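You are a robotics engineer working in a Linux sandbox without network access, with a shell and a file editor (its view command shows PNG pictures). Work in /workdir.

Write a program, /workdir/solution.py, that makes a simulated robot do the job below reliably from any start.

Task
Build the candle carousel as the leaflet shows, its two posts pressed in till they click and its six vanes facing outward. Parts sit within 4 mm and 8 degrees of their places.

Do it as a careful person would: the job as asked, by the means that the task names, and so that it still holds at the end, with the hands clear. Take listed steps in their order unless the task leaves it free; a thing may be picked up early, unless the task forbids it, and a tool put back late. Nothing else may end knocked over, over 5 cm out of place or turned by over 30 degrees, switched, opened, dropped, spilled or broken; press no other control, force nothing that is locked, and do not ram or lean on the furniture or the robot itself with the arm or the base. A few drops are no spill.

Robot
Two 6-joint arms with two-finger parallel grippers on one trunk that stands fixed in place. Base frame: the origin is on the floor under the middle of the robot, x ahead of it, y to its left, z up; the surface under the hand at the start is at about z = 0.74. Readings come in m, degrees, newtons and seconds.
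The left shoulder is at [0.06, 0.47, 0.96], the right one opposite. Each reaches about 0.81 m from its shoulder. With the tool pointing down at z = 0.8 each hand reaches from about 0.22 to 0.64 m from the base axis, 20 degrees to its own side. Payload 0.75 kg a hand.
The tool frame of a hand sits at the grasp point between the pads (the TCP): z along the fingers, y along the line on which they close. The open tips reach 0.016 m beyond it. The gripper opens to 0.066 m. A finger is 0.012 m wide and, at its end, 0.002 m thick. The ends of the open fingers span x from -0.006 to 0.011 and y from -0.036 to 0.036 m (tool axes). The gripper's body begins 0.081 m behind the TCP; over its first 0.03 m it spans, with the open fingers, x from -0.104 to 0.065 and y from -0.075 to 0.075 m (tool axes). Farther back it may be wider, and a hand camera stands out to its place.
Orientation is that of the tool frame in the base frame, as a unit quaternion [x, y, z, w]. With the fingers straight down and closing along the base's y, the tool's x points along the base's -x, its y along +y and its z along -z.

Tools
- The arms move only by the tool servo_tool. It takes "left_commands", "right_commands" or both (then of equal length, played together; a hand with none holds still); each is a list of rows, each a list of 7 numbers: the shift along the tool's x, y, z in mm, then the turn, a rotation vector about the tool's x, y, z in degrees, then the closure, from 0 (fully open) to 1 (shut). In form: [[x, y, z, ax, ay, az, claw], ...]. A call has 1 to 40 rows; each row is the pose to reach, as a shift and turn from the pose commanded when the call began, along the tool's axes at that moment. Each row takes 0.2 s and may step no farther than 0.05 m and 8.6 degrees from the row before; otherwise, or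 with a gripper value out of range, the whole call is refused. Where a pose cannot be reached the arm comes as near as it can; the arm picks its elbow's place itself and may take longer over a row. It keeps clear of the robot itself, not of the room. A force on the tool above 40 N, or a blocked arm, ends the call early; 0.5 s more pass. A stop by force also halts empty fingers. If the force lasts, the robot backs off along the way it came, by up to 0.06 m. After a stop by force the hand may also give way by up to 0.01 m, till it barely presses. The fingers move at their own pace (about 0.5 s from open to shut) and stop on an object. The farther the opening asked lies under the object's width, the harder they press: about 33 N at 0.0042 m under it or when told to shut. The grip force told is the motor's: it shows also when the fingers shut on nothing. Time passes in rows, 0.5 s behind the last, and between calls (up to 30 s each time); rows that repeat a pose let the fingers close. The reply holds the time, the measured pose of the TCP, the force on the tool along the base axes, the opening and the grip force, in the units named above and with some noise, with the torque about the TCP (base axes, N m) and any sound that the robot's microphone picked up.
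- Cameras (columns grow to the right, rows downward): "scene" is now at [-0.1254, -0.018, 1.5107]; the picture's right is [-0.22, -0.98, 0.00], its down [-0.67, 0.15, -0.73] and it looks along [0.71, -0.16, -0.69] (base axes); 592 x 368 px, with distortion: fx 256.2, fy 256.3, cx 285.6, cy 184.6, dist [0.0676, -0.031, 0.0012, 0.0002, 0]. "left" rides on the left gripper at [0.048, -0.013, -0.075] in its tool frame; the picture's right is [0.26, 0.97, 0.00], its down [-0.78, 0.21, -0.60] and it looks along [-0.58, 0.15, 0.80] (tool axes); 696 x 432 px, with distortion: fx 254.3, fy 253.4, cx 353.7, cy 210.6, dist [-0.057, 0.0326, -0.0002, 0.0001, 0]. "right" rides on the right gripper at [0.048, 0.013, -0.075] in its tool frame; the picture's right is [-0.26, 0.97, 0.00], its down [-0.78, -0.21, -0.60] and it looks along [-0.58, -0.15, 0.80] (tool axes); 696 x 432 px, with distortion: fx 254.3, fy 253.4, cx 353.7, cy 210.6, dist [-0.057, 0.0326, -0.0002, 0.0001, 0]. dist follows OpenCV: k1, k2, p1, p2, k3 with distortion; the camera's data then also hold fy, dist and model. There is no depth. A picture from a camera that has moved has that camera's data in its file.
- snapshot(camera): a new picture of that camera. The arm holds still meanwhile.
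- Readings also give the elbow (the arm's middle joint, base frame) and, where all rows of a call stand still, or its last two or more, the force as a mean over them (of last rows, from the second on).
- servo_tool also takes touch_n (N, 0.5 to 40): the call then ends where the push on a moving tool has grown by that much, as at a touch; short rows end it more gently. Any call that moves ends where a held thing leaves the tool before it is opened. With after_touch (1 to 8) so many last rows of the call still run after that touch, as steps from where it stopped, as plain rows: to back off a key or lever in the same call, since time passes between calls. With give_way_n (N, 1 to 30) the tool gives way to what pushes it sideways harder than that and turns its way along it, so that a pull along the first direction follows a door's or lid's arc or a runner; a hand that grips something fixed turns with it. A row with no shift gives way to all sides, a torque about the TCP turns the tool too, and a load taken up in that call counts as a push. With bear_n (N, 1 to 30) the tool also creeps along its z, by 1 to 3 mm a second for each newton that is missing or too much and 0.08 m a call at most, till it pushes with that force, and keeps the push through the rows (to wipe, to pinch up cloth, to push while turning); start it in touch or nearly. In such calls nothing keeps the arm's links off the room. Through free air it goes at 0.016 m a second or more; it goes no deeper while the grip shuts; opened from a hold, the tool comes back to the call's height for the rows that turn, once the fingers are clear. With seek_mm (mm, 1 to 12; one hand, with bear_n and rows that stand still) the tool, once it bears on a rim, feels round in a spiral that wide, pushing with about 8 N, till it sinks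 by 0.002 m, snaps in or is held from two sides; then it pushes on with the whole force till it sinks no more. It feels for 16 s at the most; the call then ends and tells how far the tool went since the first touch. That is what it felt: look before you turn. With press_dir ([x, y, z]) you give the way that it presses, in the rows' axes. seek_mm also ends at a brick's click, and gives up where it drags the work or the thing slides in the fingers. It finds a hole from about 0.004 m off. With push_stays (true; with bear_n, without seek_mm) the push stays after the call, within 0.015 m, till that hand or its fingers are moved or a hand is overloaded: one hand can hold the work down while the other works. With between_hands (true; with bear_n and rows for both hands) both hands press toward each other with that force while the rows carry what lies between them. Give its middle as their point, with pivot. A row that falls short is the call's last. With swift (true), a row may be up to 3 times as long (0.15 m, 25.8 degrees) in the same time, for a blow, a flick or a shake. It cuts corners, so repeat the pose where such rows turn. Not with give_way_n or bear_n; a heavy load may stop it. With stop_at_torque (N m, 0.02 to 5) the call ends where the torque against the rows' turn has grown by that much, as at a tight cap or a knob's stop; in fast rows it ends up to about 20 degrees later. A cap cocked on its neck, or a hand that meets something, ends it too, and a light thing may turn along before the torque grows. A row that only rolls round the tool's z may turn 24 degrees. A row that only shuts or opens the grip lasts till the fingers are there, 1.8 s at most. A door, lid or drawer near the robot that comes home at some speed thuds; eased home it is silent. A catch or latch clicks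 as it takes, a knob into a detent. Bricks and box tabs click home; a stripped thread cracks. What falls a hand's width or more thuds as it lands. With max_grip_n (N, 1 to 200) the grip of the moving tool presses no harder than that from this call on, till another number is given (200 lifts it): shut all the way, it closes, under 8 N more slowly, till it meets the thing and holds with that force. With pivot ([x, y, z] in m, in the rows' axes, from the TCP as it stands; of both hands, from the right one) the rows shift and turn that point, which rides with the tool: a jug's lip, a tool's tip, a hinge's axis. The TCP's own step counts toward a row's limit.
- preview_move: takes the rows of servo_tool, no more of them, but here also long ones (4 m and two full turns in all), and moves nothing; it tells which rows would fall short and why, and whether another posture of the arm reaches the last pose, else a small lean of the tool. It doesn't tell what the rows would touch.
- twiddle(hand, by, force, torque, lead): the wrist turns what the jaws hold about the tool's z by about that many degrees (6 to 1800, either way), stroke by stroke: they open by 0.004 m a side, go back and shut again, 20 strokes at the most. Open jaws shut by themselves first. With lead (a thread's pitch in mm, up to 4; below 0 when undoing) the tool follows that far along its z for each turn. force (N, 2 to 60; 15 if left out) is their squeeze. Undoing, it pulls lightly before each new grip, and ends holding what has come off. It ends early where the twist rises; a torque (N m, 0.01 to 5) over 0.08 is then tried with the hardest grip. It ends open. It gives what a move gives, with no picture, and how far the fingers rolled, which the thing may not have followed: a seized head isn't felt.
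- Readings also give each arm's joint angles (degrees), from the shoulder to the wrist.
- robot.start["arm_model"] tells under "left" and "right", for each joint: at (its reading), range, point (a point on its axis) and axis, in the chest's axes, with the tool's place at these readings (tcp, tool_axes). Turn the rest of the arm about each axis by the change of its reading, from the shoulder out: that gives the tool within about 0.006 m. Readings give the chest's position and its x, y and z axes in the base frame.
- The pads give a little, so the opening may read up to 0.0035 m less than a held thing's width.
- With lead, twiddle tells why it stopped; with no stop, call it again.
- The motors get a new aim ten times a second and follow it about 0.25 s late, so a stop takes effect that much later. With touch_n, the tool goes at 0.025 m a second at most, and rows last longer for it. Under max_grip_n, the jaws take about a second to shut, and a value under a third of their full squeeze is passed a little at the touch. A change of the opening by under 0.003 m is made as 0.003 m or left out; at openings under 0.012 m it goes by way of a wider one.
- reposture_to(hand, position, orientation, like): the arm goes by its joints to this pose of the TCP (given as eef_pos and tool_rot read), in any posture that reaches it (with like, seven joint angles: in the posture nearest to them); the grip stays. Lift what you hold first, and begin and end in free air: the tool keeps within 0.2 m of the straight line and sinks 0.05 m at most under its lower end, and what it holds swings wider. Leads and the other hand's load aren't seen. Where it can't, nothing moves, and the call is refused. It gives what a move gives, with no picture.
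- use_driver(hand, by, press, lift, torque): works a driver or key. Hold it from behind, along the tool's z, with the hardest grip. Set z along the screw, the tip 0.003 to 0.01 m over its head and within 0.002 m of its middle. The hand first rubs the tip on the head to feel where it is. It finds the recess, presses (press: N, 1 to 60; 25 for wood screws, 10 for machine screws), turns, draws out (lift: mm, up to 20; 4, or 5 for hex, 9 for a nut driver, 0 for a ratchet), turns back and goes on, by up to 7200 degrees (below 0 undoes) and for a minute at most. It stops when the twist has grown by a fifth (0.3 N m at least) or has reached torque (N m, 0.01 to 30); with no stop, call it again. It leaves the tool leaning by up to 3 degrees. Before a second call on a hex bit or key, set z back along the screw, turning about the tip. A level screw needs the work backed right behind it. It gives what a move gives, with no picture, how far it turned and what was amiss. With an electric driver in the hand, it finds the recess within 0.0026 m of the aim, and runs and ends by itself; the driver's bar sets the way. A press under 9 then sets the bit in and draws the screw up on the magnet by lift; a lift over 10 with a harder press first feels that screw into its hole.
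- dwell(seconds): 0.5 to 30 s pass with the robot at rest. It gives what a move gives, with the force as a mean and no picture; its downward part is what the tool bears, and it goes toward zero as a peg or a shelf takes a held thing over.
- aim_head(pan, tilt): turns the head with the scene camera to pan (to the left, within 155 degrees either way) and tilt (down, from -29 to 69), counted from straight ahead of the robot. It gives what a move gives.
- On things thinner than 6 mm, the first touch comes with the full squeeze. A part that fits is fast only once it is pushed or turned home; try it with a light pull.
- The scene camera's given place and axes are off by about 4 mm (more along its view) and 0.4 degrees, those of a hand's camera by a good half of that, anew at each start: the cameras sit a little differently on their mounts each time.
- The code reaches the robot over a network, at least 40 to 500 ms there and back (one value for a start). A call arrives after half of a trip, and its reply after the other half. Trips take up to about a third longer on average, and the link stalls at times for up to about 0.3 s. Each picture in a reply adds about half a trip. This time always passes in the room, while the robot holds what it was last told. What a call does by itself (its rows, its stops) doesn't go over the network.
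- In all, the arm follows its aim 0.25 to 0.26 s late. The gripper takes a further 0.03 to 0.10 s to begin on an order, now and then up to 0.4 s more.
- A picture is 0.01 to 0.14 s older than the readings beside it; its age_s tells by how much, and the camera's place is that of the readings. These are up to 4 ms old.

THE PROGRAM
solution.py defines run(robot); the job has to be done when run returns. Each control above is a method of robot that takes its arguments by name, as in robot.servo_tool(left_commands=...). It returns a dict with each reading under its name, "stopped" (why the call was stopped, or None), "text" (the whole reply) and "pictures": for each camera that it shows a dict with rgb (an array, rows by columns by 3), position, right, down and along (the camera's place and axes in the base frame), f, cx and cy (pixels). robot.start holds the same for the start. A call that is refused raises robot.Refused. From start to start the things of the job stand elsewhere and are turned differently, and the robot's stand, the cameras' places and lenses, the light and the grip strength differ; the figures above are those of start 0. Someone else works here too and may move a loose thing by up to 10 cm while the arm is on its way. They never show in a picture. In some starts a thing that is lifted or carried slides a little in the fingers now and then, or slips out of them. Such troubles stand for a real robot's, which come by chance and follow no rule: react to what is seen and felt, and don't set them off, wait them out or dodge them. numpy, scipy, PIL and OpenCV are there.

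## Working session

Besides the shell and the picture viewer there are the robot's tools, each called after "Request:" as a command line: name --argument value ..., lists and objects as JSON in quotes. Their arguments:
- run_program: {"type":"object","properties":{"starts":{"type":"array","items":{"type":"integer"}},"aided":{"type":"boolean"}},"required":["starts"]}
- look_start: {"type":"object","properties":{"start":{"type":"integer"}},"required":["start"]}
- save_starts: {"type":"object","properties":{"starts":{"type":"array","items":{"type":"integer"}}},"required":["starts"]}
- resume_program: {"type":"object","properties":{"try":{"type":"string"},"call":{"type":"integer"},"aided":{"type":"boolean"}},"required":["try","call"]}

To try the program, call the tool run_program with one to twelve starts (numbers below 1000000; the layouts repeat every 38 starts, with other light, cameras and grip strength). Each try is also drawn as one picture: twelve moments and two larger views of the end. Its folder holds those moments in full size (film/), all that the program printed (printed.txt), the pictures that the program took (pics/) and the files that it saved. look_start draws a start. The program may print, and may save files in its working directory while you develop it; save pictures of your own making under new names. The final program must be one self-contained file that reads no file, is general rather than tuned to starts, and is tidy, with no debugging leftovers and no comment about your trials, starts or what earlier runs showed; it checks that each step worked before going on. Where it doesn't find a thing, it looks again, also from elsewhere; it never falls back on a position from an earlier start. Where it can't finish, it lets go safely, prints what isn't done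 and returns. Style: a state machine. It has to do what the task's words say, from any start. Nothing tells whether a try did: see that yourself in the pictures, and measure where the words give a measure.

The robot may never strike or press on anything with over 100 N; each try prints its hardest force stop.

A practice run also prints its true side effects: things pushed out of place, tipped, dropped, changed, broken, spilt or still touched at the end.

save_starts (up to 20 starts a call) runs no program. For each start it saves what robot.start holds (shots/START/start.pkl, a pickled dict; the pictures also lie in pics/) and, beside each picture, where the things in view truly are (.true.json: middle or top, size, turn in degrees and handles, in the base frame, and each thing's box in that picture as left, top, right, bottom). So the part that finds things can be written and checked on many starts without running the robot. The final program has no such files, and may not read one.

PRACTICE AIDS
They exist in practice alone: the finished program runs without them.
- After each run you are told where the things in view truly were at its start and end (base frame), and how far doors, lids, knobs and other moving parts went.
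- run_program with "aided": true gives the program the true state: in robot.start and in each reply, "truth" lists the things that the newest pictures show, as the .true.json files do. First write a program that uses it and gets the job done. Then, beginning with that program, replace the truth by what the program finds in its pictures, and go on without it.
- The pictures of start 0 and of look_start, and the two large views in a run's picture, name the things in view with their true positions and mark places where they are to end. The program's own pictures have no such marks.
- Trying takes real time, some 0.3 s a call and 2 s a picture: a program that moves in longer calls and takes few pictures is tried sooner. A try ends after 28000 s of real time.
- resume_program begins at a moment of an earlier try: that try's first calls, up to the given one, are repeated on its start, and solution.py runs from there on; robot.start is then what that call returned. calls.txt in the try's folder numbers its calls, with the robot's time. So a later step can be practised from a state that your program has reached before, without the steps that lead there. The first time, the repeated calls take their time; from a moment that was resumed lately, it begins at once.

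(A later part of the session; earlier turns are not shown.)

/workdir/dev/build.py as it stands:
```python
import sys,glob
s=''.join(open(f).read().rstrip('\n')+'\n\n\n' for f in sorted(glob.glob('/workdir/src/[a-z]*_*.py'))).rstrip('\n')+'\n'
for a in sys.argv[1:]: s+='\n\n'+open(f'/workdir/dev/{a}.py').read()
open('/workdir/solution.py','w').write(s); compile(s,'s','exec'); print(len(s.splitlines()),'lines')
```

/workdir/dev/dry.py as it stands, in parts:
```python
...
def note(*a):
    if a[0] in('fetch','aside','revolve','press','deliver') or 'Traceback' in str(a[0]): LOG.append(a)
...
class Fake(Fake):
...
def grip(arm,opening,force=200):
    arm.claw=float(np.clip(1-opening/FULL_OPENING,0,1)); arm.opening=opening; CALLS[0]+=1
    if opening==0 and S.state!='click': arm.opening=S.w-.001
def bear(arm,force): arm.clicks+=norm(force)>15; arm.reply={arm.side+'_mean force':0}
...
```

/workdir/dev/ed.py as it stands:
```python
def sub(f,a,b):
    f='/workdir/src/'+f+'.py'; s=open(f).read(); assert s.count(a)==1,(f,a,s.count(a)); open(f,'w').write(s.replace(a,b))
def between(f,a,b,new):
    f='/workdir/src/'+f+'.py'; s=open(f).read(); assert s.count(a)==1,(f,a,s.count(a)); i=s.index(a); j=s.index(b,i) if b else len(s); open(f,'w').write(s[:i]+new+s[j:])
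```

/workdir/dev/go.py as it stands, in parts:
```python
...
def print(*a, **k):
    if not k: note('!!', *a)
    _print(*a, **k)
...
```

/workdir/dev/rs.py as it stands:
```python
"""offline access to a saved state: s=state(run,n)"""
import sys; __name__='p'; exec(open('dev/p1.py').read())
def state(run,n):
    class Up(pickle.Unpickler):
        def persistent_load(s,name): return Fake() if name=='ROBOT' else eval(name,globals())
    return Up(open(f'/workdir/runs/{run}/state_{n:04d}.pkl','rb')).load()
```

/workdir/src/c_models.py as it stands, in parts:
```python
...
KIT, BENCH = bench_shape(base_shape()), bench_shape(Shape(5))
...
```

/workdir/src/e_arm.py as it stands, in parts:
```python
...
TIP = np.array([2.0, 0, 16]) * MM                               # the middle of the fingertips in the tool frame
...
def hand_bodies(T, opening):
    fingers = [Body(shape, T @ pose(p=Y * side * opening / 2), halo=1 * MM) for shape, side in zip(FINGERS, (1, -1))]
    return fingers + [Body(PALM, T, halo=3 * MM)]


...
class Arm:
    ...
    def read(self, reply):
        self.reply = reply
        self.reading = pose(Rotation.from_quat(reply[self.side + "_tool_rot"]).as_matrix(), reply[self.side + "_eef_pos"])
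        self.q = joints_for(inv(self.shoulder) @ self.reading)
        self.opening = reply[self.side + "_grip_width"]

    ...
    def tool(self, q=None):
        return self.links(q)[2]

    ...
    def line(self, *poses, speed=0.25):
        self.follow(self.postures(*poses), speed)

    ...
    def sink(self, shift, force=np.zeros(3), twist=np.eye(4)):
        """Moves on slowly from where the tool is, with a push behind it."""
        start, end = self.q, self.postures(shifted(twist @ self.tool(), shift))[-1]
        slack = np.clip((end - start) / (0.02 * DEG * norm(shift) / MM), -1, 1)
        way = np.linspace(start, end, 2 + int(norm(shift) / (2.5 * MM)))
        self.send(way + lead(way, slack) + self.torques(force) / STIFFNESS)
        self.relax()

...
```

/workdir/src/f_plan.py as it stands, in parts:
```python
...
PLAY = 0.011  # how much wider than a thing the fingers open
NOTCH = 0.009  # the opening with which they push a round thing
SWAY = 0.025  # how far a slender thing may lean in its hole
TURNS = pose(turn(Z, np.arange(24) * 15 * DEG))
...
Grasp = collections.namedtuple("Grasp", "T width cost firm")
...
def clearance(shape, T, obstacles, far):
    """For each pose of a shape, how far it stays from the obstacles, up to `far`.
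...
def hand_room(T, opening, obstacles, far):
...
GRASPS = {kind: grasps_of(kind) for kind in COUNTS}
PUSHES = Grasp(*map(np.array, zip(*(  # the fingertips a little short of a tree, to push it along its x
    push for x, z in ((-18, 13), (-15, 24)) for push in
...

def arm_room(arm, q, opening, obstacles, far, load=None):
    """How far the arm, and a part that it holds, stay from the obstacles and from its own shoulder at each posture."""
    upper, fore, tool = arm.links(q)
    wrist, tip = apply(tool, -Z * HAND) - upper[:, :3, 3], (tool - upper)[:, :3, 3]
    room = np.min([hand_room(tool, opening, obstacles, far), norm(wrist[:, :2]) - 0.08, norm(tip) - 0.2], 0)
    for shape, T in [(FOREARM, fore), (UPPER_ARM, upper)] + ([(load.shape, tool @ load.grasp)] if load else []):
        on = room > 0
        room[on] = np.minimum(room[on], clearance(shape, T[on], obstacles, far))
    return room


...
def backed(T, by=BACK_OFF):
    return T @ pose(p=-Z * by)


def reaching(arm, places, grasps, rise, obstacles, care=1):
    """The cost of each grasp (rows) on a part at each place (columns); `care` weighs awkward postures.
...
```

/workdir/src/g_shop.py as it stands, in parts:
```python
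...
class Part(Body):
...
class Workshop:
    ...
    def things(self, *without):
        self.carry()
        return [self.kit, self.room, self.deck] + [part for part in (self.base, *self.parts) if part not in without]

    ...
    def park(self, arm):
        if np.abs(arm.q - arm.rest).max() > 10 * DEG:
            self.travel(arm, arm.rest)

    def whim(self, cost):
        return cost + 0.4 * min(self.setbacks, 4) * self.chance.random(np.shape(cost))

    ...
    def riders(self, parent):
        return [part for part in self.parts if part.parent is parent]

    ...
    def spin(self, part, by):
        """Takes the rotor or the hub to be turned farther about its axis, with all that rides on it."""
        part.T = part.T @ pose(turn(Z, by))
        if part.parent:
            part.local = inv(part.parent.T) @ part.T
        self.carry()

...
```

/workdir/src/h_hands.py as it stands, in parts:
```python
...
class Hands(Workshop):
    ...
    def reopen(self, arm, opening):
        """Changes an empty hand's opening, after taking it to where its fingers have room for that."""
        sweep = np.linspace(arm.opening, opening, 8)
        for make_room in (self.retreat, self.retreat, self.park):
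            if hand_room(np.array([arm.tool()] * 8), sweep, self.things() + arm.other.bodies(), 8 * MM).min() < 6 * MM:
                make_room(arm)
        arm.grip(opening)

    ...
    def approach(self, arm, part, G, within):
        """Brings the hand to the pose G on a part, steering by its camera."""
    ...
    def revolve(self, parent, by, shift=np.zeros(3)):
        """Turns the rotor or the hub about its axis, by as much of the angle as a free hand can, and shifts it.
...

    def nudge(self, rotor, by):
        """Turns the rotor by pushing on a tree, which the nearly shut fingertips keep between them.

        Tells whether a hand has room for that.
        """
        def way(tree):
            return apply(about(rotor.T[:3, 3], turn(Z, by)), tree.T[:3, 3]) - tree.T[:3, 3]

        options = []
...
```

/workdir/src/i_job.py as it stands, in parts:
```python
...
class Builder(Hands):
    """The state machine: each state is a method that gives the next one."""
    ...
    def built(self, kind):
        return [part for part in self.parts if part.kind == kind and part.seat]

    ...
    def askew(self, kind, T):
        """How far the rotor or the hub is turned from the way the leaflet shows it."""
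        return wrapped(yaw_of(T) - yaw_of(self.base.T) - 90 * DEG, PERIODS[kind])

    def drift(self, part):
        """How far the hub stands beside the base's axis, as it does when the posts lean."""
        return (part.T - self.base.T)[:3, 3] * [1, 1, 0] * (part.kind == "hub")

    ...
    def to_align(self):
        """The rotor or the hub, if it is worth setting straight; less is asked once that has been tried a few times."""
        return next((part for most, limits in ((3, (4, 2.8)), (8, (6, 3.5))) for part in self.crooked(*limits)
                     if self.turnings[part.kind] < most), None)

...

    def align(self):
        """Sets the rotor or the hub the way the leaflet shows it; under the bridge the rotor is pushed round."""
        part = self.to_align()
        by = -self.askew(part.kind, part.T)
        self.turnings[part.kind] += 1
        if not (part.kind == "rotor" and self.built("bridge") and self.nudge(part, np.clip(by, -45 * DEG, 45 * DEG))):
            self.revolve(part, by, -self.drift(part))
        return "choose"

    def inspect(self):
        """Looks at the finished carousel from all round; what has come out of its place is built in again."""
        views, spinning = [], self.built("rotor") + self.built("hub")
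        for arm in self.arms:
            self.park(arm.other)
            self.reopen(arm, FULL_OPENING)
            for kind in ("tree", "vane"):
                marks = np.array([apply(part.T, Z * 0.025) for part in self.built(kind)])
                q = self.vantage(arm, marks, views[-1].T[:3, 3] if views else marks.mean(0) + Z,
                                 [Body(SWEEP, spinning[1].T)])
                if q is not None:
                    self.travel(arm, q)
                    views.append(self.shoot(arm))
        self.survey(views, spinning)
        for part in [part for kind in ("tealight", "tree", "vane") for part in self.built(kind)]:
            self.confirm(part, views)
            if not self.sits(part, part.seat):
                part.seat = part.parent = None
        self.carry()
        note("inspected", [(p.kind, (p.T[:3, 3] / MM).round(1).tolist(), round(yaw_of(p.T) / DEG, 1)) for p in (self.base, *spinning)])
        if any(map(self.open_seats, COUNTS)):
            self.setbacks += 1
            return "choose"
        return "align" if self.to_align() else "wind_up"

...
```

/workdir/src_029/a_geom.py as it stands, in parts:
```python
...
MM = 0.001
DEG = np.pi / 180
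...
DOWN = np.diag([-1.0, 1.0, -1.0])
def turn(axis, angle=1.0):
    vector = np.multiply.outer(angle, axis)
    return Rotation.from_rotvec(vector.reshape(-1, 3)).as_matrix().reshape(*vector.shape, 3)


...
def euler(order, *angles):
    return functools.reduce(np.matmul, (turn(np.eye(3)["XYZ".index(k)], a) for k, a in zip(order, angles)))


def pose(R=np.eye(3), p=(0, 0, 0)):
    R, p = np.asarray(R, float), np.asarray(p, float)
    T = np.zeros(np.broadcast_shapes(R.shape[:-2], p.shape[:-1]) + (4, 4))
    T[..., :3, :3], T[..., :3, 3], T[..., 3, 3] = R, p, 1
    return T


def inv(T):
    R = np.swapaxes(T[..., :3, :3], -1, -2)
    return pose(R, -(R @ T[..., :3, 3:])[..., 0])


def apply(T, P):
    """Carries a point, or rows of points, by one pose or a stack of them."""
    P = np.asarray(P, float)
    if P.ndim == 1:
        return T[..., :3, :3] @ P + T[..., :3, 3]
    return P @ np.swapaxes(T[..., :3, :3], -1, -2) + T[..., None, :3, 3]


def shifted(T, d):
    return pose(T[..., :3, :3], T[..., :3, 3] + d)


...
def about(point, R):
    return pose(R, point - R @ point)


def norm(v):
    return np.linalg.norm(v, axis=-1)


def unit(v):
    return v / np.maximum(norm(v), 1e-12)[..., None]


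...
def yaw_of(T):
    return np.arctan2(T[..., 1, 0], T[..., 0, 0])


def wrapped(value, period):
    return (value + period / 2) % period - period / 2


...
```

```bash
cd /workdir; export OMP_NUM_THREADS=1; cat > /tmp/e.py <<'EOF'
exec(open('/workdir/dev/ed.py').read())
between('h_hands','    def nudge(self, rotor, by):',None,'''    def nudge(self, parent, by):
        """Turns the rotor or the hub by pushing lightly on a part that rides on it; tells whether a hand has room."""
        options = []
        for rider in self.riders(parent):
            point, short = PUSHED[rider.kind]
            point = apply(rider.T, np.array(point) * MM)
            way = apply(about(parent.T[:3, 3], turn(Z, by)), point) - point
            T = pose(PUSHING, point - unit(way) * short * MM - PUSHING @ (TIP - 5 * MM * Z))
            T = T[hand_room(T, 0, self.things(), 3 * MM) > 1.5 * MM]
            for arm in self.arms if len(T) else ():
                shut = Grasp(T, np.full(len(T), -PLAY), None, None)
                cost = reaching(arm, np.eye(4)[None], shut, way + 7 * MM * unit(way), self.things(rider))[:, 0]
                cost = self.whim(cost + np.abs(T[:, :3, 1] @ unit(way)))
                options.append((cost.min(), arm, rider, inv(rider.T) @ T[np.argmin(cost)], unit(way)))
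        cost, arm, rider, G, way = min(options, key=lambda option: option[0], default=[np.inf] * 5)
        if not np.isfinite(cost):
            return False
        note("revolve", parent.kind, by / DEG, 1, arm.side, "push", cost, apply(G, TIP) / MM, (rider.T @ G)[:3, 2])
        goal = yaw_of(parent.T) + by
        self.park(arm.other)
        self.reopen(arm, 0)
        self.approach(arm, rider, G, (2.5, 2.5, 2.5))
        by, start = wrapped(goal - yaw_of(parent.T), 2 * np.pi), arm.tool()
        steps, aimed = np.outer(np.arange(0, 0.07, 0.0005), way), about(parent.T[:3, 3], turn(Z, by)) @ rider.T
        touching = clearance(rider.shape, shifted(aimed, -steps), hand_bodies(start, 0)[:2], MM) < 0
        end = shifted(start, steps[np.argmax(touching)])
        for _ in range(16):
            rest = apply(end - arm.tool(), TIP)
            note("  shove", rest / MM)
            if rest @ way < 0.8 * MM:
                break
            arm.sink(unit(rest) * np.clip(0.5 * norm(rest), 1.3 * MM, 8 * MM))
        self.spin(parent, by)
        clear = shifted(arm.tool(), -4 * MM * way)
        arm.line(clear, backed(clear), speed=0.2)
        return True
''')
between('f_plan','PUSHES = Grasp(','\n\ndef arm_room','''PUSHED = dict(tree=((0, 0, 27), 19), vane=((50, 0, 19), 31))  # where a part is pushed, and from how many mm away
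PUSHING = euler("ZYZ", *np.array(list(itertools.product(
    range(-60, 61, 15), (-15, -35, -60, -64, -68, -72), range(0, 360, 15)))).T * DEG) @ DOWN
''')
sub('f_plan','NOTCH = 0.009  # the opening with which they push a round thing\n','')
between('i_job','    def align(self):','    def inspect(self):','''    def align(self):
        """Sets the rotor or the hub the way the leaflet shows it; once the vanes are in, by pushing it round."""
        part = self.to_align()
        by = -self.askew(part.kind, part.T)
        self.turnings[part.kind] += 1
        pushing = self.built("vane") and norm(self.drift(part)) < 2.8 * MM
        if not (pushing and self.nudge(part, np.clip(by, -32 * DEG, 32 * DEG))):
            self.revolve(part, by, -self.drift(part))
        return "choose"

''')
EOF
python /tmp/e.py; cat > /tmp/r.py <<'EOF'
import sys; sys.argv=['x']
exec(open('dev/dry.py').read())
for run,n in eval(os.environ['R']):
    old=state(run,n); S=Builder(Fake()); S.deck.T=old.deck.T; S.unknown=[]; S.kit.shape=BENCH; S.located=True
    for a,b in zip(S.arms,old.arms): a.stand,a.errors,a.doubt,a.q,a.opening=b.stand,b.errors,b.doubt,b.q,b.opening; a.aim=a.q
    S.parts,S.base=old.parts,old.base
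    rotor,hub=S.built('rotor')[0],S.built('hub')[0]; print(run,old.state,S.askew('rotor',rotor.T)/DEG,S.askew('hub',S.built('hub')[0].T)/DEG)
    for extra,h in ((7,0),(20,10),(40,-15),(90,25),(-20,29),(-60,-8)):
        S.spin(rotor,extra*DEG-S.askew('rotor',rotor.T)); S.spin(hub,h*DEG-S.askew('hub',hub.T)); S.turnings.clear(); S.state='align'; S.setbacks=0
        for a in S.arms: a.q=a.rest; a.aim=a.q
        print('\n',extra,h,end=': '); t=time.time(); S.run(); print('%.0f s'%(time.time()-t), S.askew('rotor',rotor.T)/DEG)
EOF
R="(('029_start40',1703),)" timeout 560 python /tmp/r.py > /tmp/a.txt 2>&1 & R="(('029_start38',1599),)" timeout 560 python /tmp/r.py > /tmp/b.txt 2>&1; wait; cat /tmp/a.txt /tmp/b.txt | grep -v '^$'
```

```text
029_start40 mend 21.554132654491728 -0.034460630512644794
 7 0: align: 'Builder' object has no attribute 'w'
rev -7*1 l push 1.5 Traceback (most recent call last):
  File "/workdir/src/i_job.py", line 478, in run
    self.state = getattr(self, self.state)()
                 ~~~~~~~~~~~~~~~~~~~~~~~~~^^
  File "/workdir/src/i_job.py", line 397, in align
    if not (pushing and self.nudge(part, np.clip(by, -32 * DEG, 32 * DEG))):
                        ~~~~~~~~~~^^^^^^^^^^^^^^^^^^^^^^^^^^^^^^^^^^^^^^^^
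  File "/workdir/src/h_hands.py", line 423, in nudge
    self.reopen(arm, 0)
    ~~~~~~~~~~~^^^^^^^^
  File "/workdir/src/h_hands.py", line 42, in reopen
    arm.grip(opening)
    ~~~~~~~~^^^^^^^^^
  File "<string>", line 26, in grip
AttributeError: 'Builder' object has no attribute 'w'
 align: 'Builder' object has no attribute 'w'
rev -7*1 l push 1.6 Traceback (most recent call last):
  File "/workdir/src/i_job.py", line 478, in run
    self.state = getattr(self, self.state)()
                 ~~~~~~~~~~~~~~~~~~~~~~~~~^^
  File "/workdir/src/i_job.py", line 397, in align
    if not (pushing and self.nudge(part, np.clip(by, -32 * DEG, 32 * DEG))):
                        ~~~~~~~~~~^^^^^^^^^^^^^^^^^^^^^^^^^^^^^^^^^^^^^^^^
  File "/workdir/src/h_hands.py", line 423, in nudge
    self.reopen(arm, 0)
    ~~~~~~~~~~~^^^^^^^^
  File "/workdir/src/h_hands.py", line 42, in reopen
    arm.grip(opening)
    ~~~~~~~~^^^^^^^^^
  File "<string>", line 26, in grip
AttributeError: 'Builder' object has no attribute 'w'
 align: 'Builder' object has no attribute 'w'
rev -7*1 l push 1.6 Traceback (most recent call last):
  File "/workdir/src/i_job.py", line 478, in run
    self.state = getattr(self, self.state)()
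                 ~~~~~~~~~~~~~~~~~~~~~~~~~^^
  File "/workdir/src/i_job.py", line 397, in align
    if not (pushing and self.nudge(part, np.clip(by, -32 * DEG, 32 * DEG))):
                        ~~~~~~~~~~^^^^^^^^^^^^^^^^^^^^^^^^^^^^^^^^^^^^^^^^
  File "/workdir/src/h_hands.py", line 423, in nudge
    self.reopen(arm, 0)
    ~~~~~~~~~~~^^^^^^^^
  File "/workdir/src/h_hands.py", line 42, in reopen
    arm.grip(opening)
    ~~~~~~~~^^^^^^^^^
  File "<string>", line 26, in grip
AttributeError: 'Builder' object has no attribute 'w'
 align: 'Builder' object has no attribute 'w'
rev -7*1 l push 1.9 Traceback (most recent call last):
  File "/workdir/src/i_job.py", line 478, in run
    self.state = getattr(self, self.state)()
                 ~~~~~~~~~~~~~~~~~~~~~~~~~^^
  File "/workdir/src/i_job.py", line 397, in align
    if not (pushing and self.nudge(part, np.clip(by, -32 * DEG, 32 * DEG))):
                        ~~~~~~~~~~^^^^^^^^^^^^^^^^^^^^^^^^^^^^^^^^^^^^^^^^
  File "/workdir/src/h_hands.py", line 423, in nudge
    self.reopen(arm, 0)
    ~~~~~~~~~~~^^^^^^^^
  File "/workdir/src/h_hands.py", line 42, in reopen
    arm.grip(opening)
    ~~~~~~~~^^^^^^^^^
  File "<string>", line 26, in grip
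AttributeError: 'Builder' object has no attribute 'w'
 align: 'Builder' object has no attribute 'w'
rev -7*1 l push 2.1 Traceback (most recent call last):
  File "/workdir/src/i_job.py", line 478, in run
    self.state = getattr(self, self.state)()
                 ~~~~~~~~~~~~~~~~~~~~~~~~~^^
  File "/workdir/src/i_job.py", line 397, in align
    if not (pushing and self.nudge(part, np.clip(by, -32 * DEG, 32 * DEG))):
                        ~~~~~~~~~~^^^^^^^^^^^^^^^^^^^^^^^^^^^^^^^^^^^^^^^^
  File "/workdir/src/h_hands.py", line 423, in nudge
    self.reopen(arm, 0)
    ~~~~~~~~~~~^^^^^^^^
  File "/workdir/src/h_hands.py", line 42, in reopen
    arm.grip(opening)
    ~~~~~~~~^^^^^^^^^
  File "<string>", line 26, in grip
AttributeError: 'Builder' object has no attribute 'w'
 align: 'Builder' object has no attribute 'w'
rev -7*1 l push 1.6 Traceback (most recent call last):
  File "/workdir/src/i_job.py", line 478, in run
    self.state = getattr(self, self.state)()
                 ~~~~~~~~~~~~~~~~~~~~~~~~~^^
  File "/workdir/src/i_job.py", line 397, in align
    if not (pushing and self.nudge(part, np.clip(by, -32 * DEG, 32 * DEG))):
                        ~~~~~~~~~~^^^^^^^^^^^^^^^^^^^^^^^^^^^^^^^^^^^^^^^^
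  File "/workdir/src/h_hands.py", line 423, in nudge
    self.reopen(arm, 0)
    ~~~~~~~~~~~^^^^^^^^
  File "/workdir/src/h_hands.py", line 42, in reopen
    arm.grip(opening)
    ~~~~~~~~^^^^^^^^^
  File "<string>", line 26, in grip
AttributeError: 'Builder' object has no attribute 'w'
 34 s 7.001451257529038
 20 10: align: 'Builder' object has no attribute 'w'
rev -19*1 l push 1.6 Traceback (most recent call last):
  File "/workdir/src/i_job.py", line 478, in run
    self.state = getattr(self, self.state)()
                 ~~~~~~~~~~~~~~~~~~~~~~~~~^^
  File "/workdir/src/i_job.py", line 397, in align
    if not (pushing and self.nudge(part, np.clip(by, -32 * DEG, 32 * DEG))):
                        ~~~~~~~~~~^^^^^^^^^^^^^^^^^^^^^^^^^^^^^^^^^^^^^^^^
  File "/workdir/src/h_hands.py", line 423, in nudge
    self.reopen(arm, 0)
    ~~~~~~~~~~~^^^^^^^^
  File "/workdir/src/h_hands.py", line 42, in reopen
    arm.grip(opening)
    ~~~~~~~~^^^^^^^^^
  File "<string>", line 26, in grip
AttributeError: 'Builder' object has no attribute 'w'
 align: 'Builder' object has no attribute 'w'
rev -19*1 l push 1.7 Traceback (most recent call last):
  File "/workdir/src/i_job.py", line 478, in run
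    self.state = getattr(self, self.state)()
                 ~~~~~~~~~~~~~~~~~~~~~~~~~^^
  File "/workdir/src/i_job.py", line 397, in align
    if not (pushing and self.nudge(part, np.clip(by, -32 * DEG, 32 * DEG))):
                        ~~~~~~~~~~^^^^^^^^^^^^^^^^^^^^^^^^^^^^^^^^^^^^^^^^
  File "/workdir/src/h_hands.py", line 423, in nudge
    self.reopen(arm, 0)
    ~~~~~~~~~~~^^^^^^^^
  File "/workdir/src/h_hands.py", line 42, in reopen
    arm.grip(opening)
    ~~~~~~~~^^^^^^^^^
  File "<string>", line 26, in grip
AttributeError: 'Builder' object has no attribute 'w'
 align: 'Builder' object has no attribute 'w'
rev -19*1 l push 1.8 Traceback (most recent call last):
  File "/workdir/src/i_job.py", line 478, in run
    self.state = getattr(self, self.state)()
                 ~~~~~~~~~~~~~~~~~~~~~~~~~^^
  File "/workdir/src/i_job.py", line 397, in align
    if not (pushing and self.nudge(part, np.clip(by, -32 * DEG, 32 * DEG))):
                        ~~~~~~~~~~^^^^^^^^^^^^^^^^^^^^^^^^^^^^^^^^^^^^^^^^
  File "/workdir/src/h_hands.py", line 423, in nudge
    self.reopen(arm, 0)
    ~~~~~~~~~~~^^^^^^^^
  File "/workdir/src/h_hands.py", line 42, in reopen
    arm.grip(opening)
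    ~~~~~~~~^^^^^^^^^
  File "<string>", line 26, in grip
AttributeError: 'Builder' object has no attribute 'w'
 align: 'Builder' object has no attribute 'w'
rev -9*1 r push 0.2 Traceback (most recent call last):
  File "/workdir/src/i_job.py", line 478, in run
    self.state = getattr(self, self.state)()
                 ~~~~~~~~~~~~~~~~~~~~~~~~~^^
  File "/workdir/src/i_job.py", line 397, in align
    if not (pushing and self.nudge(part, np.clip(by, -32 * DEG, 32 * DEG))):
                        ~~~~~~~~~~^^^^^^^^^^^^^^^^^^^^^^^^^^^^^^^^^^^^^^^^
  File "/workdir/src/h_hands.py", line 423, in nudge
    self.reopen(arm, 0)
    ~~~~~~~~~~~^^^^^^^^
  File "/workdir/src/h_hands.py", line 42, in reopen
    arm.grip(opening)
    ~~~~~~~~^^^^^^^^^
  File "<string>", line 26, in grip
AttributeError: 'Builder' object has no attribute 'w'
 align: 'Builder' object has no attribute 'w'
rev -9*1 l push 0.2 Traceback (most recent call last):
  File "/workdir/src/i_job.py", line 478, in run
    self.state = getattr(self, self.state)()
                 ~~~~~~~~~~~~~~~~~~~~~~~~~^^
  File "/workdir/src/i_job.py", line 397, in align
    if not (pushing and self.nudge(part, np.clip(by, -32 * DEG, 32 * DEG))):
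                        ~~~~~~~~~~^^^^^^^^^^^^^^^^^^^^^^^^^^^^^^^^^^^^^^^^
  File "/workdir/src/h_hands.py", line 423, in nudge
    self.reopen(arm, 0)
    ~~~~~~~~~~~^^^^^^^^
  File "/workdir/src/h_hands.py", line 42, in reopen
    arm.grip(opening)
    ~~~~~~~~^^^^^^^^^
  File "<string>", line 26, in grip
AttributeError: 'Builder' object has no attribute 'w'
 align: 'Builder' object has no attribute 'w'
rev -9*1 r push 0.3 Traceback (most recent call last):
  File "/workdir/src/i_job.py", line 478, in run
    self.state = getattr(self, self.state)()
                 ~~~~~~~~~~~~~~~~~~~~~~~~~^^
  File "/workdir/src/i_job.py", line 397, in align
    if not (pushing and self.nudge(part, np.clip(by, -32 * DEG, 32 * DEG))):
                        ~~~~~~~~~~^^^^^^^^^^^^^^^^^^^^^^^^^^^^^^^^^^^^^^^^
  File "/workdir/src/h_hands.py", line 423, in nudge
    self.reopen(arm, 0)
    ~~~~~~~~~~~^^^^^^^^
  File "/workdir/src/h_hands.py", line 42, in reopen
    arm.grip(opening)
    ~~~~~~~~^^^^^^^^^
  File "<string>", line 26, in grip
AttributeError: 'Builder' object has no attribute 'w'
 35 s 19.998419739147458
 40 -15: align: 'Builder' object has no attribute 'w'
rev -32*1 l push 1.2 Traceback (most recent call last):
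  File "/workdir/src/i_job.py", line 478, in run
    self.state = getattr(self, self.state)()
                 ~~~~~~~~~~~~~~~~~~~~~~~~~^^
  File "/workdir/src/i_job.py", line 397, in align
    if not (pushing and self.nudge(part, np.clip(by, -32 * DEG, 32 * DEG))):
                        ~~~~~~~~~~^^^^^^^^^^^^^^^^^^^^^^^^^^^^^^^^^^^^^^^^
  File "/workdir/src/h_hands.py", line 423, in nudge
    self.reopen(arm, 0)
    ~~~~~~~~~~~^^^^^^^^
  File "/workdir/src/h_hands.py", line 42, in reopen
    arm.grip(opening)
    ~~~~~~~~^^^^^^^^^
  File "<string>", line 26, in grip
AttributeError: 'Builder' object has no attribute 'w'
 align: 'Builder' object has no attribute 'w'
rev -32*1 l push 1.4 Traceback (most recent call last):
  File "/workdir/src/i_job.py", line 478, in run
    self.state = getattr(self, self.state)()
                 ~~~~~~~~~~~~~~~~~~~~~~~~~^^
  File "/workdir/src/i_job.py", line 397, in align
    if not (pushing and self.nudge(part, np.clip(by, -32 * DEG, 32 * DEG))):
                        ~~~~~~~~~~^^^^^^^^^^^^^^^^^^^^^^^^^^^^^^^^^^^^^^^^
  File "/workdir/src/h_hands.py", line 423, in nudge
    self.reopen(arm, 0)
    ~~~~~~~~~~~^^^^^^^^
  File "/workdir/src/h_hands.py", line 42, in reopen
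    arm.grip(opening)
    ~~~~~~~~^^^^^^^^^
  File "<string>", line 26, in grip
AttributeError: 'Builder' object has no attribute 'w'
 align: 'Builder' object has no attribute 'w'
rev -32*1 l push 1.3 Traceback (most recent call last):
  File "/workdir/src/i_job.py", line 478, in run
    self.state = getattr(self, self.state)()
                 ~~~~~~~~~~~~~~~~~~~~~~~~~^^
  File "/workdir/src/i_job.py", line 397, in align
    if not (pushing and self.nudge(part, np.clip(by, -32 * DEG, 32 * DEG))):
                        ~~~~~~~~~~^^^^^^^^^^^^^^^^^^^^^^^^^^^^^^^^^^^^^^^^
  File "/workdir/src/h_hands.py", line 423, in nudge
    self.reopen(arm, 0)
    ~~~~~~~~~~~^^^^^^^^
  File "/workdir/src/h_hands.py", line 42, in reopen
    arm.grip(opening)
    ~~~~~~~~^^^^^^^^^
  File "<string>", line 26, in grip
AttributeError: 'Builder' object has no attribute 'w'
 align: 'Builder' object has no attribute 'w'
rev 15*1 l push 0.2 Traceback (most recent call last):
  File "/workdir/src/i_job.py", line 478, in run
    self.state = getattr(self, self.state)()
                 ~~~~~~~~~~~~~~~~~~~~~~~~~^^
  File "/workdir/src/i_job.py", line 397, in align
    if not (pushing and self.nudge(part, np.clip(by, -32 * DEG, 32 * DEG))):
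                        ~~~~~~~~~~^^^^^^^^^^^^^^^^^^^^^^^^^^^^^^^^^^^^^^^^
  File "/workdir/src/h_hands.py", line 423, in nudge
    self.reopen(arm, 0)
    ~~~~~~~~~~~^^^^^^^^
  File "/workdir/src/h_hands.py", line 42, in reopen
    arm.grip(opening)
    ~~~~~~~~^^^^^^^^^
  File "<string>", line 26, in grip
AttributeError: 'Builder' object has no attribute 'w'
 align: 'Builder' object has no attribute 'w'
rev 15*1 r push 0.1 Traceback (most recent call last):
  File "/workdir/src/i_job.py", line 478, in run
    self.state = getattr(self, self.state)()
                 ~~~~~~~~~~~~~~~~~~~~~~~~~^^
  File "/workdir/src/i_job.py", line 397, in align
    if not (pushing and self.nudge(part, np.clip(by, -32 * DEG, 32 * DEG))):
                        ~~~~~~~~~~^^^^^^^^^^^^^^^^^^^^^^^^^^^^^^^^^^^^^^^^
  File "/workdir/src/h_hands.py", line 423, in nudge
    self.reopen(arm, 0)
    ~~~~~~~~~~~^^^^^^^^
  File "/workdir/src/h_hands.py", line 42, in reopen
    arm.grip(opening)
    ~~~~~~~~^^^^^^^^^
  File "<string>", line 26, in grip
AttributeError: 'Builder' object has no attribute 'w'
 align: 'Builder' object has no attribute 'w'
rev 15*1 l push 0.2 Traceback (most recent call last):
  File "/workdir/src/i_job.py", line 478, in run
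    self.state = getattr(self, self.state)()
                 ~~~~~~~~~~~~~~~~~~~~~~~~~^^
  File "/workdir/src/i_job.py", line 397, in align
    if not (pushing and self.nudge(part, np.clip(by, -32 * DEG, 32 * DEG))):
                        ~~~~~~~~~~^^^^^^^^^^^^^^^^^^^^^^^^^^^^^^^^^^^^^^^^
  File "/workdir/src/h_hands.py", line 423, in nudge
    self.reopen(arm, 0)
    ~~~~~~~~~~~^^^^^^^^
  File "/workdir/src/h_hands.py", line 42, in reopen
    arm.grip(opening)
    ~~~~~~~~^^^^^^^^^
  File "<string>", line 26, in grip
AttributeError: 'Builder' object has no attribute 'w'
 35 s 39.996630397239585
 90 25: align: 'Builder' object has no attribute 'w'
rev -32*1 l push 1.1 Traceback (most recent call last):
  File "/workdir/src/i_job.py", line 478, in run
    self.state = getattr(self, self.state)()
                 ~~~~~~~~~~~~~~~~~~~~~~~~~^^
  File "/workdir/src/i_job.py", line 397, in align
    if not (pushing and self.nudge(part, np.clip(by, -32 * DEG, 32 * DEG))):
                        ~~~~~~~~~~^^^^^^^^^^^^^^^^^^^^^^^^^^^^^^^^^^^^^^^^
  File "/workdir/src/h_hands.py", line 423, in nudge
    self.reopen(arm, 0)
    ~~~~~~~~~~~^^^^^^^^
  File "/workdir/src/h_hands.py", line 42, in reopen
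    arm.grip(opening)
    ~~~~~~~~^^^^^^^^^
  File "<string>", line 26, in grip
AttributeError: 'Builder' object has no attribute 'w'
 align: 'Builder' object has no attribute 'w'
rev -32*1 l push 1.2 Traceback (most recent call last):
  File "/workdir/src/i_job.py", line 478, in run
    self.state = getattr(self, self.state)()
                 ~~~~~~~~~~~~~~~~~~~~~~~~~^^
  File "/workdir/src/i_job.py", line 397, in align
    if not (pushing and self.nudge(part, np.clip(by, -32 * DEG, 32 * DEG))):
                        ~~~~~~~~~~^^^^^^^^^^^^^^^^^^^^^^^^^^^^^^^^^^^^^^^^
  File "/workdir/src/h_hands.py", line 423, in nudge
    self.reopen(arm, 0)
    ~~~~~~~~~~~^^^^^^^^
  File "/workdir/src/h_hands.py", line 42, in reopen
    arm.grip(opening)
    ~~~~~~~~^^^^^^^^^
  File "<string>", line 26, in grip
AttributeError: 'Builder' object has no attribute 'w'
 align: 'Builder' object has no attribute 'w'
rev -32*1 l push 1.2 Traceback (most recent call last):
  File "/workdir/src/i_job.py", line 478, in run
    self.state = getattr(self, self.state)()
                 ~~~~~~~~~~~~~~~~~~~~~~~~~^^
< truncated lines 330-836 >
...eopen(arm, 0)
    ~~~~~~~~~~~^^^^^^^^
  File "/workdir/src/h_hands.py", line 42, in reopen
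    arm.grip(opening)
    ~~~~~~~~^^^^^^^^^
  File "<string>", line 26, in grip
AttributeError: 'Builder' object has no attribute 'w'
 align: 'Builder' object has no attribute 'w'
rev 15*1 l push 0.2 Traceback (most recent call last):
  File "/workdir/src/i_job.py", line 478, in run
    self.state = getattr(self, self.state)()
                 ~~~~~~~~~~~~~~~~~~~~~~~~~^^
  File "/workdir/src/i_job.py", line 397, in align
    if not (pushing and self.nudge(part, np.clip(by, -32 * DEG, 32 * DEG))):
                        ~~~~~~~~~~^^^^^^^^^^^^^^^^^^^^^^^^^^^^^^^^^^^^^^^^
  File "/workdir/src/h_hands.py", line 423, in nudge
    self.reopen(arm, 0)
    ~~~~~~~~~~~^^^^^^^^
  File "/workdir/src/h_hands.py", line 42, in reopen
    arm.grip(opening)
    ~~~~~~~~^^^^^^^^^
  File "<string>", line 26, in grip
AttributeError: 'Builder' object has no attribute 'w'
 align: 'Builder' object has no attribute 'w'
rev 15*1 l push 0.1 Traceback (most recent call last):
  File "/workdir/src/i_job.py", line 478, in run
    self.state = getattr(self, self.state)()
                 ~~~~~~~~~~~~~~~~~~~~~~~~~^^
  File "/workdir/src/i_job.py", line 397, in align
    if not (pushing and self.nudge(part, np.clip(by, -32 * DEG, 32 * DEG))):
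                        ~~~~~~~~~~^^^^^^^^^^^^^^^^^^^^^^^^^^^^^^^^^^^^^^^^
  File "/workdir/src/h_hands.py", line 423, in nudge
    self.reopen(arm, 0)
    ~~~~~~~~~~~^^^^^^^^
  File "/workdir/src/h_hands.py", line 42, in reopen
    arm.grip(opening)
    ~~~~~~~~^^^^^^^^^
  File "<string>", line 26, in grip
AttributeError: 'Builder' object has no attribute 'w'
 36 s 40.00112935700466
 90 25: align: 'Builder' object has no attribute 'w'
rev -32*1 r push 2.8 Traceback (most recent call last):
  File "/workdir/src/i_job.py", line 478, in run
    self.state = getattr(self, self.state)()
                 ~~~~~~~~~~~~~~~~~~~~~~~~~^^
  File "/workdir/src/i_job.py", line 397, in align
    if not (pushing and self.nudge(part, np.clip(by, -32 * DEG, 32 * DEG))):
                        ~~~~~~~~~~^^^^^^^^^^^^^^^^^^^^^^^^^^^^^^^^^^^^^^^^
  File "/workdir/src/h_hands.py", line 423, in nudge
    self.reopen(arm, 0)
    ~~~~~~~~~~~^^^^^^^^
  File "/workdir/src/h_hands.py", line 42, in reopen
    arm.grip(opening)
    ~~~~~~~~^^^^^^^^^
  File "<string>", line 26, in grip
AttributeError: 'Builder' object has no attribute 'w'
 align: 'Builder' object has no attribute 'w'
rev -32*1 r push 2.8 Traceback (most recent call last):
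  File "/workdir/src/i_job.py", line 478, in run
    self.state = getattr(self, self.state)()
                 ~~~~~~~~~~~~~~~~~~~~~~~~~^^
  File "/workdir/src/i_job.py", line 397, in align
    if not (pushing and self.nudge(part, np.clip(by, -32 * DEG, 32 * DEG))):
                        ~~~~~~~~~~^^^^^^^^^^^^^^^^^^^^^^^^^^^^^^^^^^^^^^^^
  File "/workdir/src/h_hands.py", line 423, in nudge
    self.reopen(arm, 0)
    ~~~~~~~~~~~^^^^^^^^
  File "/workdir/src/h_hands.py", line 42, in reopen
    arm.grip(opening)
    ~~~~~~~~^^^^^^^^^
  File "<string>", line 26, in grip
AttributeError: 'Builder' object has no attribute 'w'
 align: 'Builder' object has no attribute 'w'
rev -32*1 r push 3.5 Traceback (most recent call last):
  File "/workdir/src/i_job.py", line 478, in run
    self.state = getattr(self, self.state)()
                 ~~~~~~~~~~~~~~~~~~~~~~~~~^^
  File "/workdir/src/i_job.py", line 397, in align
    if not (pushing and self.nudge(part, np.clip(by, -32 * DEG, 32 * DEG))):
                        ~~~~~~~~~~^^^^^^^^^^^^^^^^^^^^^^^^^^^^^^^^^^^^^^^^
  File "/workdir/src/h_hands.py", line 423, in nudge
    self.reopen(arm, 0)
    ~~~~~~~~~~~^^^^^^^^
  File "/workdir/src/h_hands.py", line 42, in reopen
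    arm.grip(opening)
    ~~~~~~~~^^^^^^^^^
  File "<string>", line 26, in grip
AttributeError: 'Builder' object has no attribute 'w'
 align: 'Builder' object has no attribute 'w'
rev -25*1 r push 0.3 Traceback (most recent call last):
  File "/workdir/src/i_job.py", line 478, in run
    self.state = getattr(self, self.state)()
                 ~~~~~~~~~~~~~~~~~~~~~~~~~^^
  File "/workdir/src/i_job.py", line 397, in align
    if not (pushing and self.nudge(part, np.clip(by, -32 * DEG, 32 * DEG))):
                        ~~~~~~~~~~^^^^^^^^^^^^^^^^^^^^^^^^^^^^^^^^^^^^^^^^
  File "/workdir/src/h_hands.py", line 423, in nudge
    self.reopen(arm, 0)
    ~~~~~~~~~~~^^^^^^^^
  File "/workdir/src/h_hands.py", line 42, in reopen
    arm.grip(opening)
    ~~~~~~~~^^^^^^^^^
  File "<string>", line 26, in grip
AttributeError: 'Builder' object has no attribute 'w'
 align: 'Builder' object has no attribute 'w'
rev -25*1 r push 0.1 Traceback (most recent call last):
  File "/workdir/src/i_job.py", line 478, in run
    self.state = getattr(self, self.state)()
                 ~~~~~~~~~~~~~~~~~~~~~~~~~^^
  File "/workdir/src/i_job.py", line 397, in align
    if not (pushing and self.nudge(part, np.clip(by, -32 * DEG, 32 * DEG))):
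                        ~~~~~~~~~~^^^^^^^^^^^^^^^^^^^^^^^^^^^^^^^^^^^^^^^^
  File "/workdir/src/h_hands.py", line 423, in nudge
    self.reopen(arm, 0)
    ~~~~~~~~~~~^^^^^^^^
  File "/workdir/src/h_hands.py", line 42, in reopen
    arm.grip(opening)
    ~~~~~~~~^^^^^^^^^
  File "<string>", line 26, in grip
AttributeError: 'Builder' object has no attribute 'w'
 align: 'Builder' object has no attribute 'w'
rev -25*1 r push 0.4 Traceback (most recent call last):
  File "/workdir/src/i_job.py", line 478, in run
    self.state = getattr(self, self.state)()
                 ~~~~~~~~~~~~~~~~~~~~~~~~~^^
  File "/workdir/src/i_job.py", line 397, in align
    if not (pushing and self.nudge(part, np.clip(by, -32 * DEG, 32 * DEG))):
                        ~~~~~~~~~~^^^^^^^^^^^^^^^^^^^^^^^^^^^^^^^^^^^^^^^^
  File "/workdir/src/h_hands.py", line 423, in nudge
    self.reopen(arm, 0)
    ~~~~~~~~~~~^^^^^^^^
  File "/workdir/src/h_hands.py", line 42, in reopen
    arm.grip(opening)
    ~~~~~~~~^^^^^^^^^
  File "<string>", line 26, in grip
AttributeError: 'Builder' object has no attribute 'w'
 30 s 89.99984963467698
 -20 29: align: 'Builder' object has no attribute 'w'
rev 20*1 r push 1.6 Traceback (most recent call last):
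  File "/workdir/src/i_job.py", line 478, in run
    self.state = getattr(self, self.state)()
                 ~~~~~~~~~~~~~~~~~~~~~~~~~^^
  File "/workdir/src/i_job.py", line 397, in align
    if not (pushing and self.nudge(part, np.clip(by, -32 * DEG, 32 * DEG))):
                        ~~~~~~~~~~^^^^^^^^^^^^^^^^^^^^^^^^^^^^^^^^^^^^^^^^
  File "/workdir/src/h_hands.py", line 423, in nudge
    self.reopen(arm, 0)
    ~~~~~~~~~~~^^^^^^^^
  File "/workdir/src/h_hands.py", line 42, in reopen
    arm.grip(opening)
    ~~~~~~~~^^^^^^^^^
  File "<string>", line 26, in grip
AttributeError: 'Builder' object has no attribute 'w'
 align: 'Builder' object has no attribute 'w'
rev 20*1 r push 1.7 Traceback (most recent call last):
  File "/workdir/src/i_job.py", line 478, in run
    self.state = getattr(self, self.state)()
                 ~~~~~~~~~~~~~~~~~~~~~~~~~^^
  File "/workdir/src/i_job.py", line 397, in align
    if not (pushing and self.nudge(part, np.clip(by, -32 * DEG, 32 * DEG))):
                        ~~~~~~~~~~^^^^^^^^^^^^^^^^^^^^^^^^^^^^^^^^^^^^^^^^
  File "/workdir/src/h_hands.py", line 423, in nudge
    self.reopen(arm, 0)
    ~~~~~~~~~~~^^^^^^^^
  File "/workdir/src/h_hands.py", line 42, in reopen
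    arm.grip(opening)
    ~~~~~~~~^^^^^^^^^
  File "<string>", line 26, in grip
AttributeError: 'Builder' object has no attribute 'w'
 align: 'Builder' object has no attribute 'w'
rev 20*1 r push 1.8 Traceback (most recent call last):
  File "/workdir/src/i_job.py", line 478, in run
    self.state = getattr(self, self.state)()
                 ~~~~~~~~~~~~~~~~~~~~~~~~~^^
  File "/workdir/src/i_job.py", line 397, in align
    if not (pushing and self.nudge(part, np.clip(by, -32 * DEG, 32 * DEG))):
                        ~~~~~~~~~~^^^^^^^^^^^^^^^^^^^^^^^^^^^^^^^^^^^^^^^^
  File "/workdir/src/h_hands.py", line 423, in nudge
    self.reopen(arm, 0)
    ~~~~~~~~~~~^^^^^^^^
  File "/workdir/src/h_hands.py", line 42, in reopen
    arm.grip(opening)
    ~~~~~~~~^^^^^^^^^
  File "<string>", line 26, in grip
AttributeError: 'Builder' object has no attribute 'w'
 align: 'Builder' object has no attribute 'w'
rev -29*1 r push 0.3 Traceback (most recent call last):
  File "/workdir/src/i_job.py", line 478, in run
    self.state = getattr(self, self.state)()
                 ~~~~~~~~~~~~~~~~~~~~~~~~~^^
  File "/workdir/src/i_job.py", line 397, in align
    if not (pushing and self.nudge(part, np.clip(by, -32 * DEG, 32 * DEG))):
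                        ~~~~~~~~~~^^^^^^^^^^^^^^^^^^^^^^^^^^^^^^^^^^^^^^^^
  File "/workdir/src/h_hands.py", line 423, in nudge
    self.reopen(arm, 0)
    ~~~~~~~~~~~^^^^^^^^
  File "/workdir/src/h_hands.py", line 42, in reopen
    arm.grip(opening)
    ~~~~~~~~^^^^^^^^^
  File "<string>", line 26, in grip
AttributeError: 'Builder' object has no attribute 'w'
 align: 'Builder' object has no attribute 'w'
rev -29*1 r push 0.4 Traceback (most recent call last):
  File "/workdir/src/i_job.py", line 478, in run
    self.state = getattr(self, self.state)()
                 ~~~~~~~~~~~~~~~~~~~~~~~~~^^
  File "/workdir/src/i_job.py", line 397, in align
    if not (pushing and self.nudge(part, np.clip(by, -32 * DEG, 32 * DEG))):
                        ~~~~~~~~~~^^^^^^^^^^^^^^^^^^^^^^^^^^^^^^^^^^^^^^^^
  File "/workdir/src/h_hands.py", line 423, in nudge
    self.reopen(arm, 0)
    ~~~~~~~~~~~^^^^^^^^
  File "/workdir/src/h_hands.py", line 42, in reopen
    arm.grip(opening)
    ~~~~~~~~^^^^^^^^^
  File "<string>", line 26, in grip
AttributeError: 'Builder' object has no attribute 'w'
 align: 'Builder' object has no attribute 'w'
rev -29*1 r push 0.3 Traceback (most recent call last):
  File "/workdir/src/i_job.py", line 478, in run
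    self.state = getattr(self, self.state)()
                 ~~~~~~~~~~~~~~~~~~~~~~~~~^^
  File "/workdir/src/i_job.py", line 397, in align
    if not (pushing and self.nudge(part, np.clip(by, -32 * DEG, 32 * DEG))):
                        ~~~~~~~~~~^^^^^^^^^^^^^^^^^^^^^^^^^^^^^^^^^^^^^^^^
  File "/workdir/src/h_hands.py", line 423, in nudge
    self.reopen(arm, 0)
    ~~~~~~~~~~~^^^^^^^^
  File "/workdir/src/h_hands.py", line 42, in reopen
    arm.grip(opening)
    ~~~~~~~~^^^^^^^^^
  File "<string>", line 26, in grip
AttributeError: 'Builder' object has no attribute 'w'
 25 s -20.002825665745437
 -60 -8: align: 'Builder' object has no attribute 'w'
rev 32*1 r push 1.0 Traceback (most recent call last):
  File "/workdir/src/i_job.py", line 478, in run
    self.state = getattr(self, self.state)()
                 ~~~~~~~~~~~~~~~~~~~~~~~~~^^
  File "/workdir/src/i_job.py", line 397, in align
    if not (pushing and self.nudge(part, np.clip(by, -32 * DEG, 32 * DEG))):
                        ~~~~~~~~~~^^^^^^^^^^^^^^^^^^^^^^^^^^^^^^^^^^^^^^^^
  File "/workdir/src/h_hands.py", line 423, in nudge
    self.reopen(arm, 0)
    ~~~~~~~~~~~^^^^^^^^
  File "/workdir/src/h_hands.py", line 42, in reopen
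    arm.grip(opening)
    ~~~~~~~~^^^^^^^^^
  File "<string>", line 26, in grip
AttributeError: 'Builder' object has no attribute 'w'
 align: 'Builder' object has no attribute 'w'
rev 32*1 r push 1.3 Traceback (most recent call last):
  File "/workdir/src/i_job.py", line 478, in run
    self.state = getattr(self, self.state)()
                 ~~~~~~~~~~~~~~~~~~~~~~~~~^^
  File "/workdir/src/i_job.py", line 397, in align
    if not (pushing and self.nudge(part, np.clip(by, -32 * DEG, 32 * DEG))):
                        ~~~~~~~~~~^^^^^^^^^^^^^^^^^^^^^^^^^^^^^^^^^^^^^^^^
  File "/workdir/src/h_hands.py", line 423, in nudge
    self.reopen(arm, 0)
    ~~~~~~~~~~~^^^^^^^^
  File "/workdir/src/h_hands.py", line 42, in reopen
    arm.grip(opening)
    ~~~~~~~~^^^^^^^^^
  File "<string>", line 26, in grip
AttributeError: 'Builder' object has no attribute 'w'
 align: 'Builder' object has no attribute 'w'
rev 32*1 r push 1.1 Traceback (most recent call last):
  File "/workdir/src/i_job.py", line 478, in run
    self.state = getattr(self, self.state)()
                 ~~~~~~~~~~~~~~~~~~~~~~~~~^^
  File "/workdir/src/i_job.py", line 397, in align
    if not (pushing and self.nudge(part, np.clip(by, -32 * DEG, 32 * DEG))):
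                        ~~~~~~~~~~^^^^^^^^^^^^^^^^^^^^^^^^^^^^^^^^^^^^^^^^
  File "/workdir/src/h_hands.py", line 423, in nudge
    self.reopen(arm, 0)
    ~~~~~~~~~~~^^^^^^^^
  File "/workdir/src/h_hands.py", line 42, in reopen
    arm.grip(opening)
    ~~~~~~~~^^^^^^^^^
  File "<string>", line 26, in grip
AttributeError: 'Builder' object has no attribute 'w'
 align: 'Builder' object has no attribute 'w'
rev 8*1 r push 0.1 Traceback (most recent call last):
  File "/workdir/src/i_job.py", line 478, in run
    self.state = getattr(self, self.state)()
                 ~~~~~~~~~~~~~~~~~~~~~~~~~^^
  File "/workdir/src/i_job.py", line 397, in align
    if not (pushing and self.nudge(part, np.clip(by, -32 * DEG, 32 * DEG))):
                        ~~~~~~~~~~^^^^^^^^^^^^^^^^^^^^^^^^^^^^^^^^^^^^^^^^
  File "/workdir/src/h_hands.py", line 423, in nudge
    self.reopen(arm, 0)
    ~~~~~~~~~~~^^^^^^^^
  File "/workdir/src/h_hands.py", line 42, in reopen
    arm.grip(opening)
    ~~~~~~~~^^^^^^^^^
  File "<string>", line 26, in grip
AttributeError: 'Builder' object has no attribute 'w'
 align: 'Builder' object has no attribute 'w'
rev 8*1 r push 0.2 Traceback (most recent call last):
  File "/workdir/src/i_job.py", line 478, in run
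    self.state = getattr(self, self.state)()
                 ~~~~~~~~~~~~~~~~~~~~~~~~~^^
  File "/workdir/src/i_job.py", line 397, in align
    if not (pushing and self.nudge(part, np.clip(by, -32 * DEG, 32 * DEG))):
                        ~~~~~~~~~~^^^^^^^^^^^^^^^^^^^^^^^^^^^^^^^^^^^^^^^^
  File "/workdir/src/h_hands.py", line 423, in nudge
    self.reopen(arm, 0)
    ~~~~~~~~~~~^^^^^^^^
  File "/workdir/src/h_hands.py", line 42, in reopen
    arm.grip(opening)
    ~~~~~~~~^^^^^^^^^
  File "<string>", line 26, in grip
AttributeError: 'Builder' object has no attribute 'w'
 align: 'Builder' object has no attribute 'w'
rev 8*1 r push 0.2 Traceback (most recent call last):
  File "/workdir/src/i_job.py", line 478, in run
    self.state = getattr(self, self.state)()
                 ~~~~~~~~~~~~~~~~~~~~~~~~~^^
  File "/workdir/src/i_job.py", line 397, in align
    if not (pushing and self.nudge(part, np.clip(by, -32 * DEG, 32 * DEG))):
                        ~~~~~~~~~~^^^^^^^^^^^^^^^^^^^^^^^^^^^^^^^^^^^^^^^^
  File "/workdir/src/h_hands.py", line 423, in nudge
    self.reopen(arm, 0)
    ~~~~~~~~~~~^^^^^^^^
  File "/workdir/src/h_hands.py", line 42, in reopen
    arm.grip(opening)
    ~~~~~~~~^^^^^^^^^
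  File "<string>", line 26, in grip
AttributeError: 'Builder' object has no attribute 'w'
 23 s -59.9989569851663
```

```bash
cd /workdir; export OMP_NUM_THREADS=1; sed -i "s/if opening==0 and S.state!='click'/if opening==0 and S.state not in('click','align')/" dev/dry.py; cat >> /tmp/r.py <<'EOF'
print(set(vars(Builder(Fake())))-set(vars(old)), set(vars(S.arms[0]))-set(vars(old.arms[0])), set(vars(Part('hub',np.eye(4))))-set(vars(old.parts[0])))
EOF
sed -i 's/((7,0),(20,10),(40,-15),(90,25),(-20,29),(-60,-8))/((7,0),(40,-15),(-20,29))/; s/^for run,n in eval/_n=note\ndef note(*a):\n    _n(*a)\n    if a[0]=="  shove": print("%.1f"%norm(a[1]),end=" ")\nfor run,n in eval/' /tmp/r.py; R="(('029_start40',1703),)" timeout 560 python /tmp/r.py 2>&1 | head -30 | cut -c1-400
```

```text
029_start40 mend 21.554132654491728 -0.034460630512644794

 7 0: 8.0 4.0 2.0 0.7 rev -7*1 l push 1.5 The carousel is built.
5 s 0.0005016995504543698

 40 -15: 21.5 13.5 6.8 3.4 1.7 0.4 rev -32*1 l push 1.2 8.5 4.2 2.1 0.8 0.5 rev -7*1 l push 1.5 31.0 23.0 15.0 7.5 3.7 1.9 0.6 rev 15*1 r push 0.1 The carousel is built.
14 s 0.0005950708070721732

 -20 29: 13.5 6.8 3.4 1.7 0.4 rev 20*1 l push 1.3 49.0 41.1 33.1 25.2 17.2 9.3 4.6 2.3 1.0 0.3 rev -28*1 l push 0.1 The carousel is built.
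10 s 0.00017972220098984434
set() set() set()
```

```bash
cd /workdir; cat > dev/cfg.py <<'EOF'
FROM = ('029_start40', 1703)
STOP = lambda shop: shop.setbacks > 7
def PREP(shop):
    shop.state, shop.setbacks = 'inspect', 0; shop.turnings.clear(); TESTS = [('hub', 25), ('rotor', -28), ('hub', -12)]
    _w = Builder.wind_up
    def wind_up(s):
        if not TESTS: return _w(s)
        k, a = TESTS.pop(0); s.turnings.clear(); note('TEST', k, a, s.nudge(s.built(k)[0], a * DEG)); return 'inspect'
    Builder.wind_up = wind_up
EOF
python dev/build.py spy go cfg
```

```text
2589 lines
```

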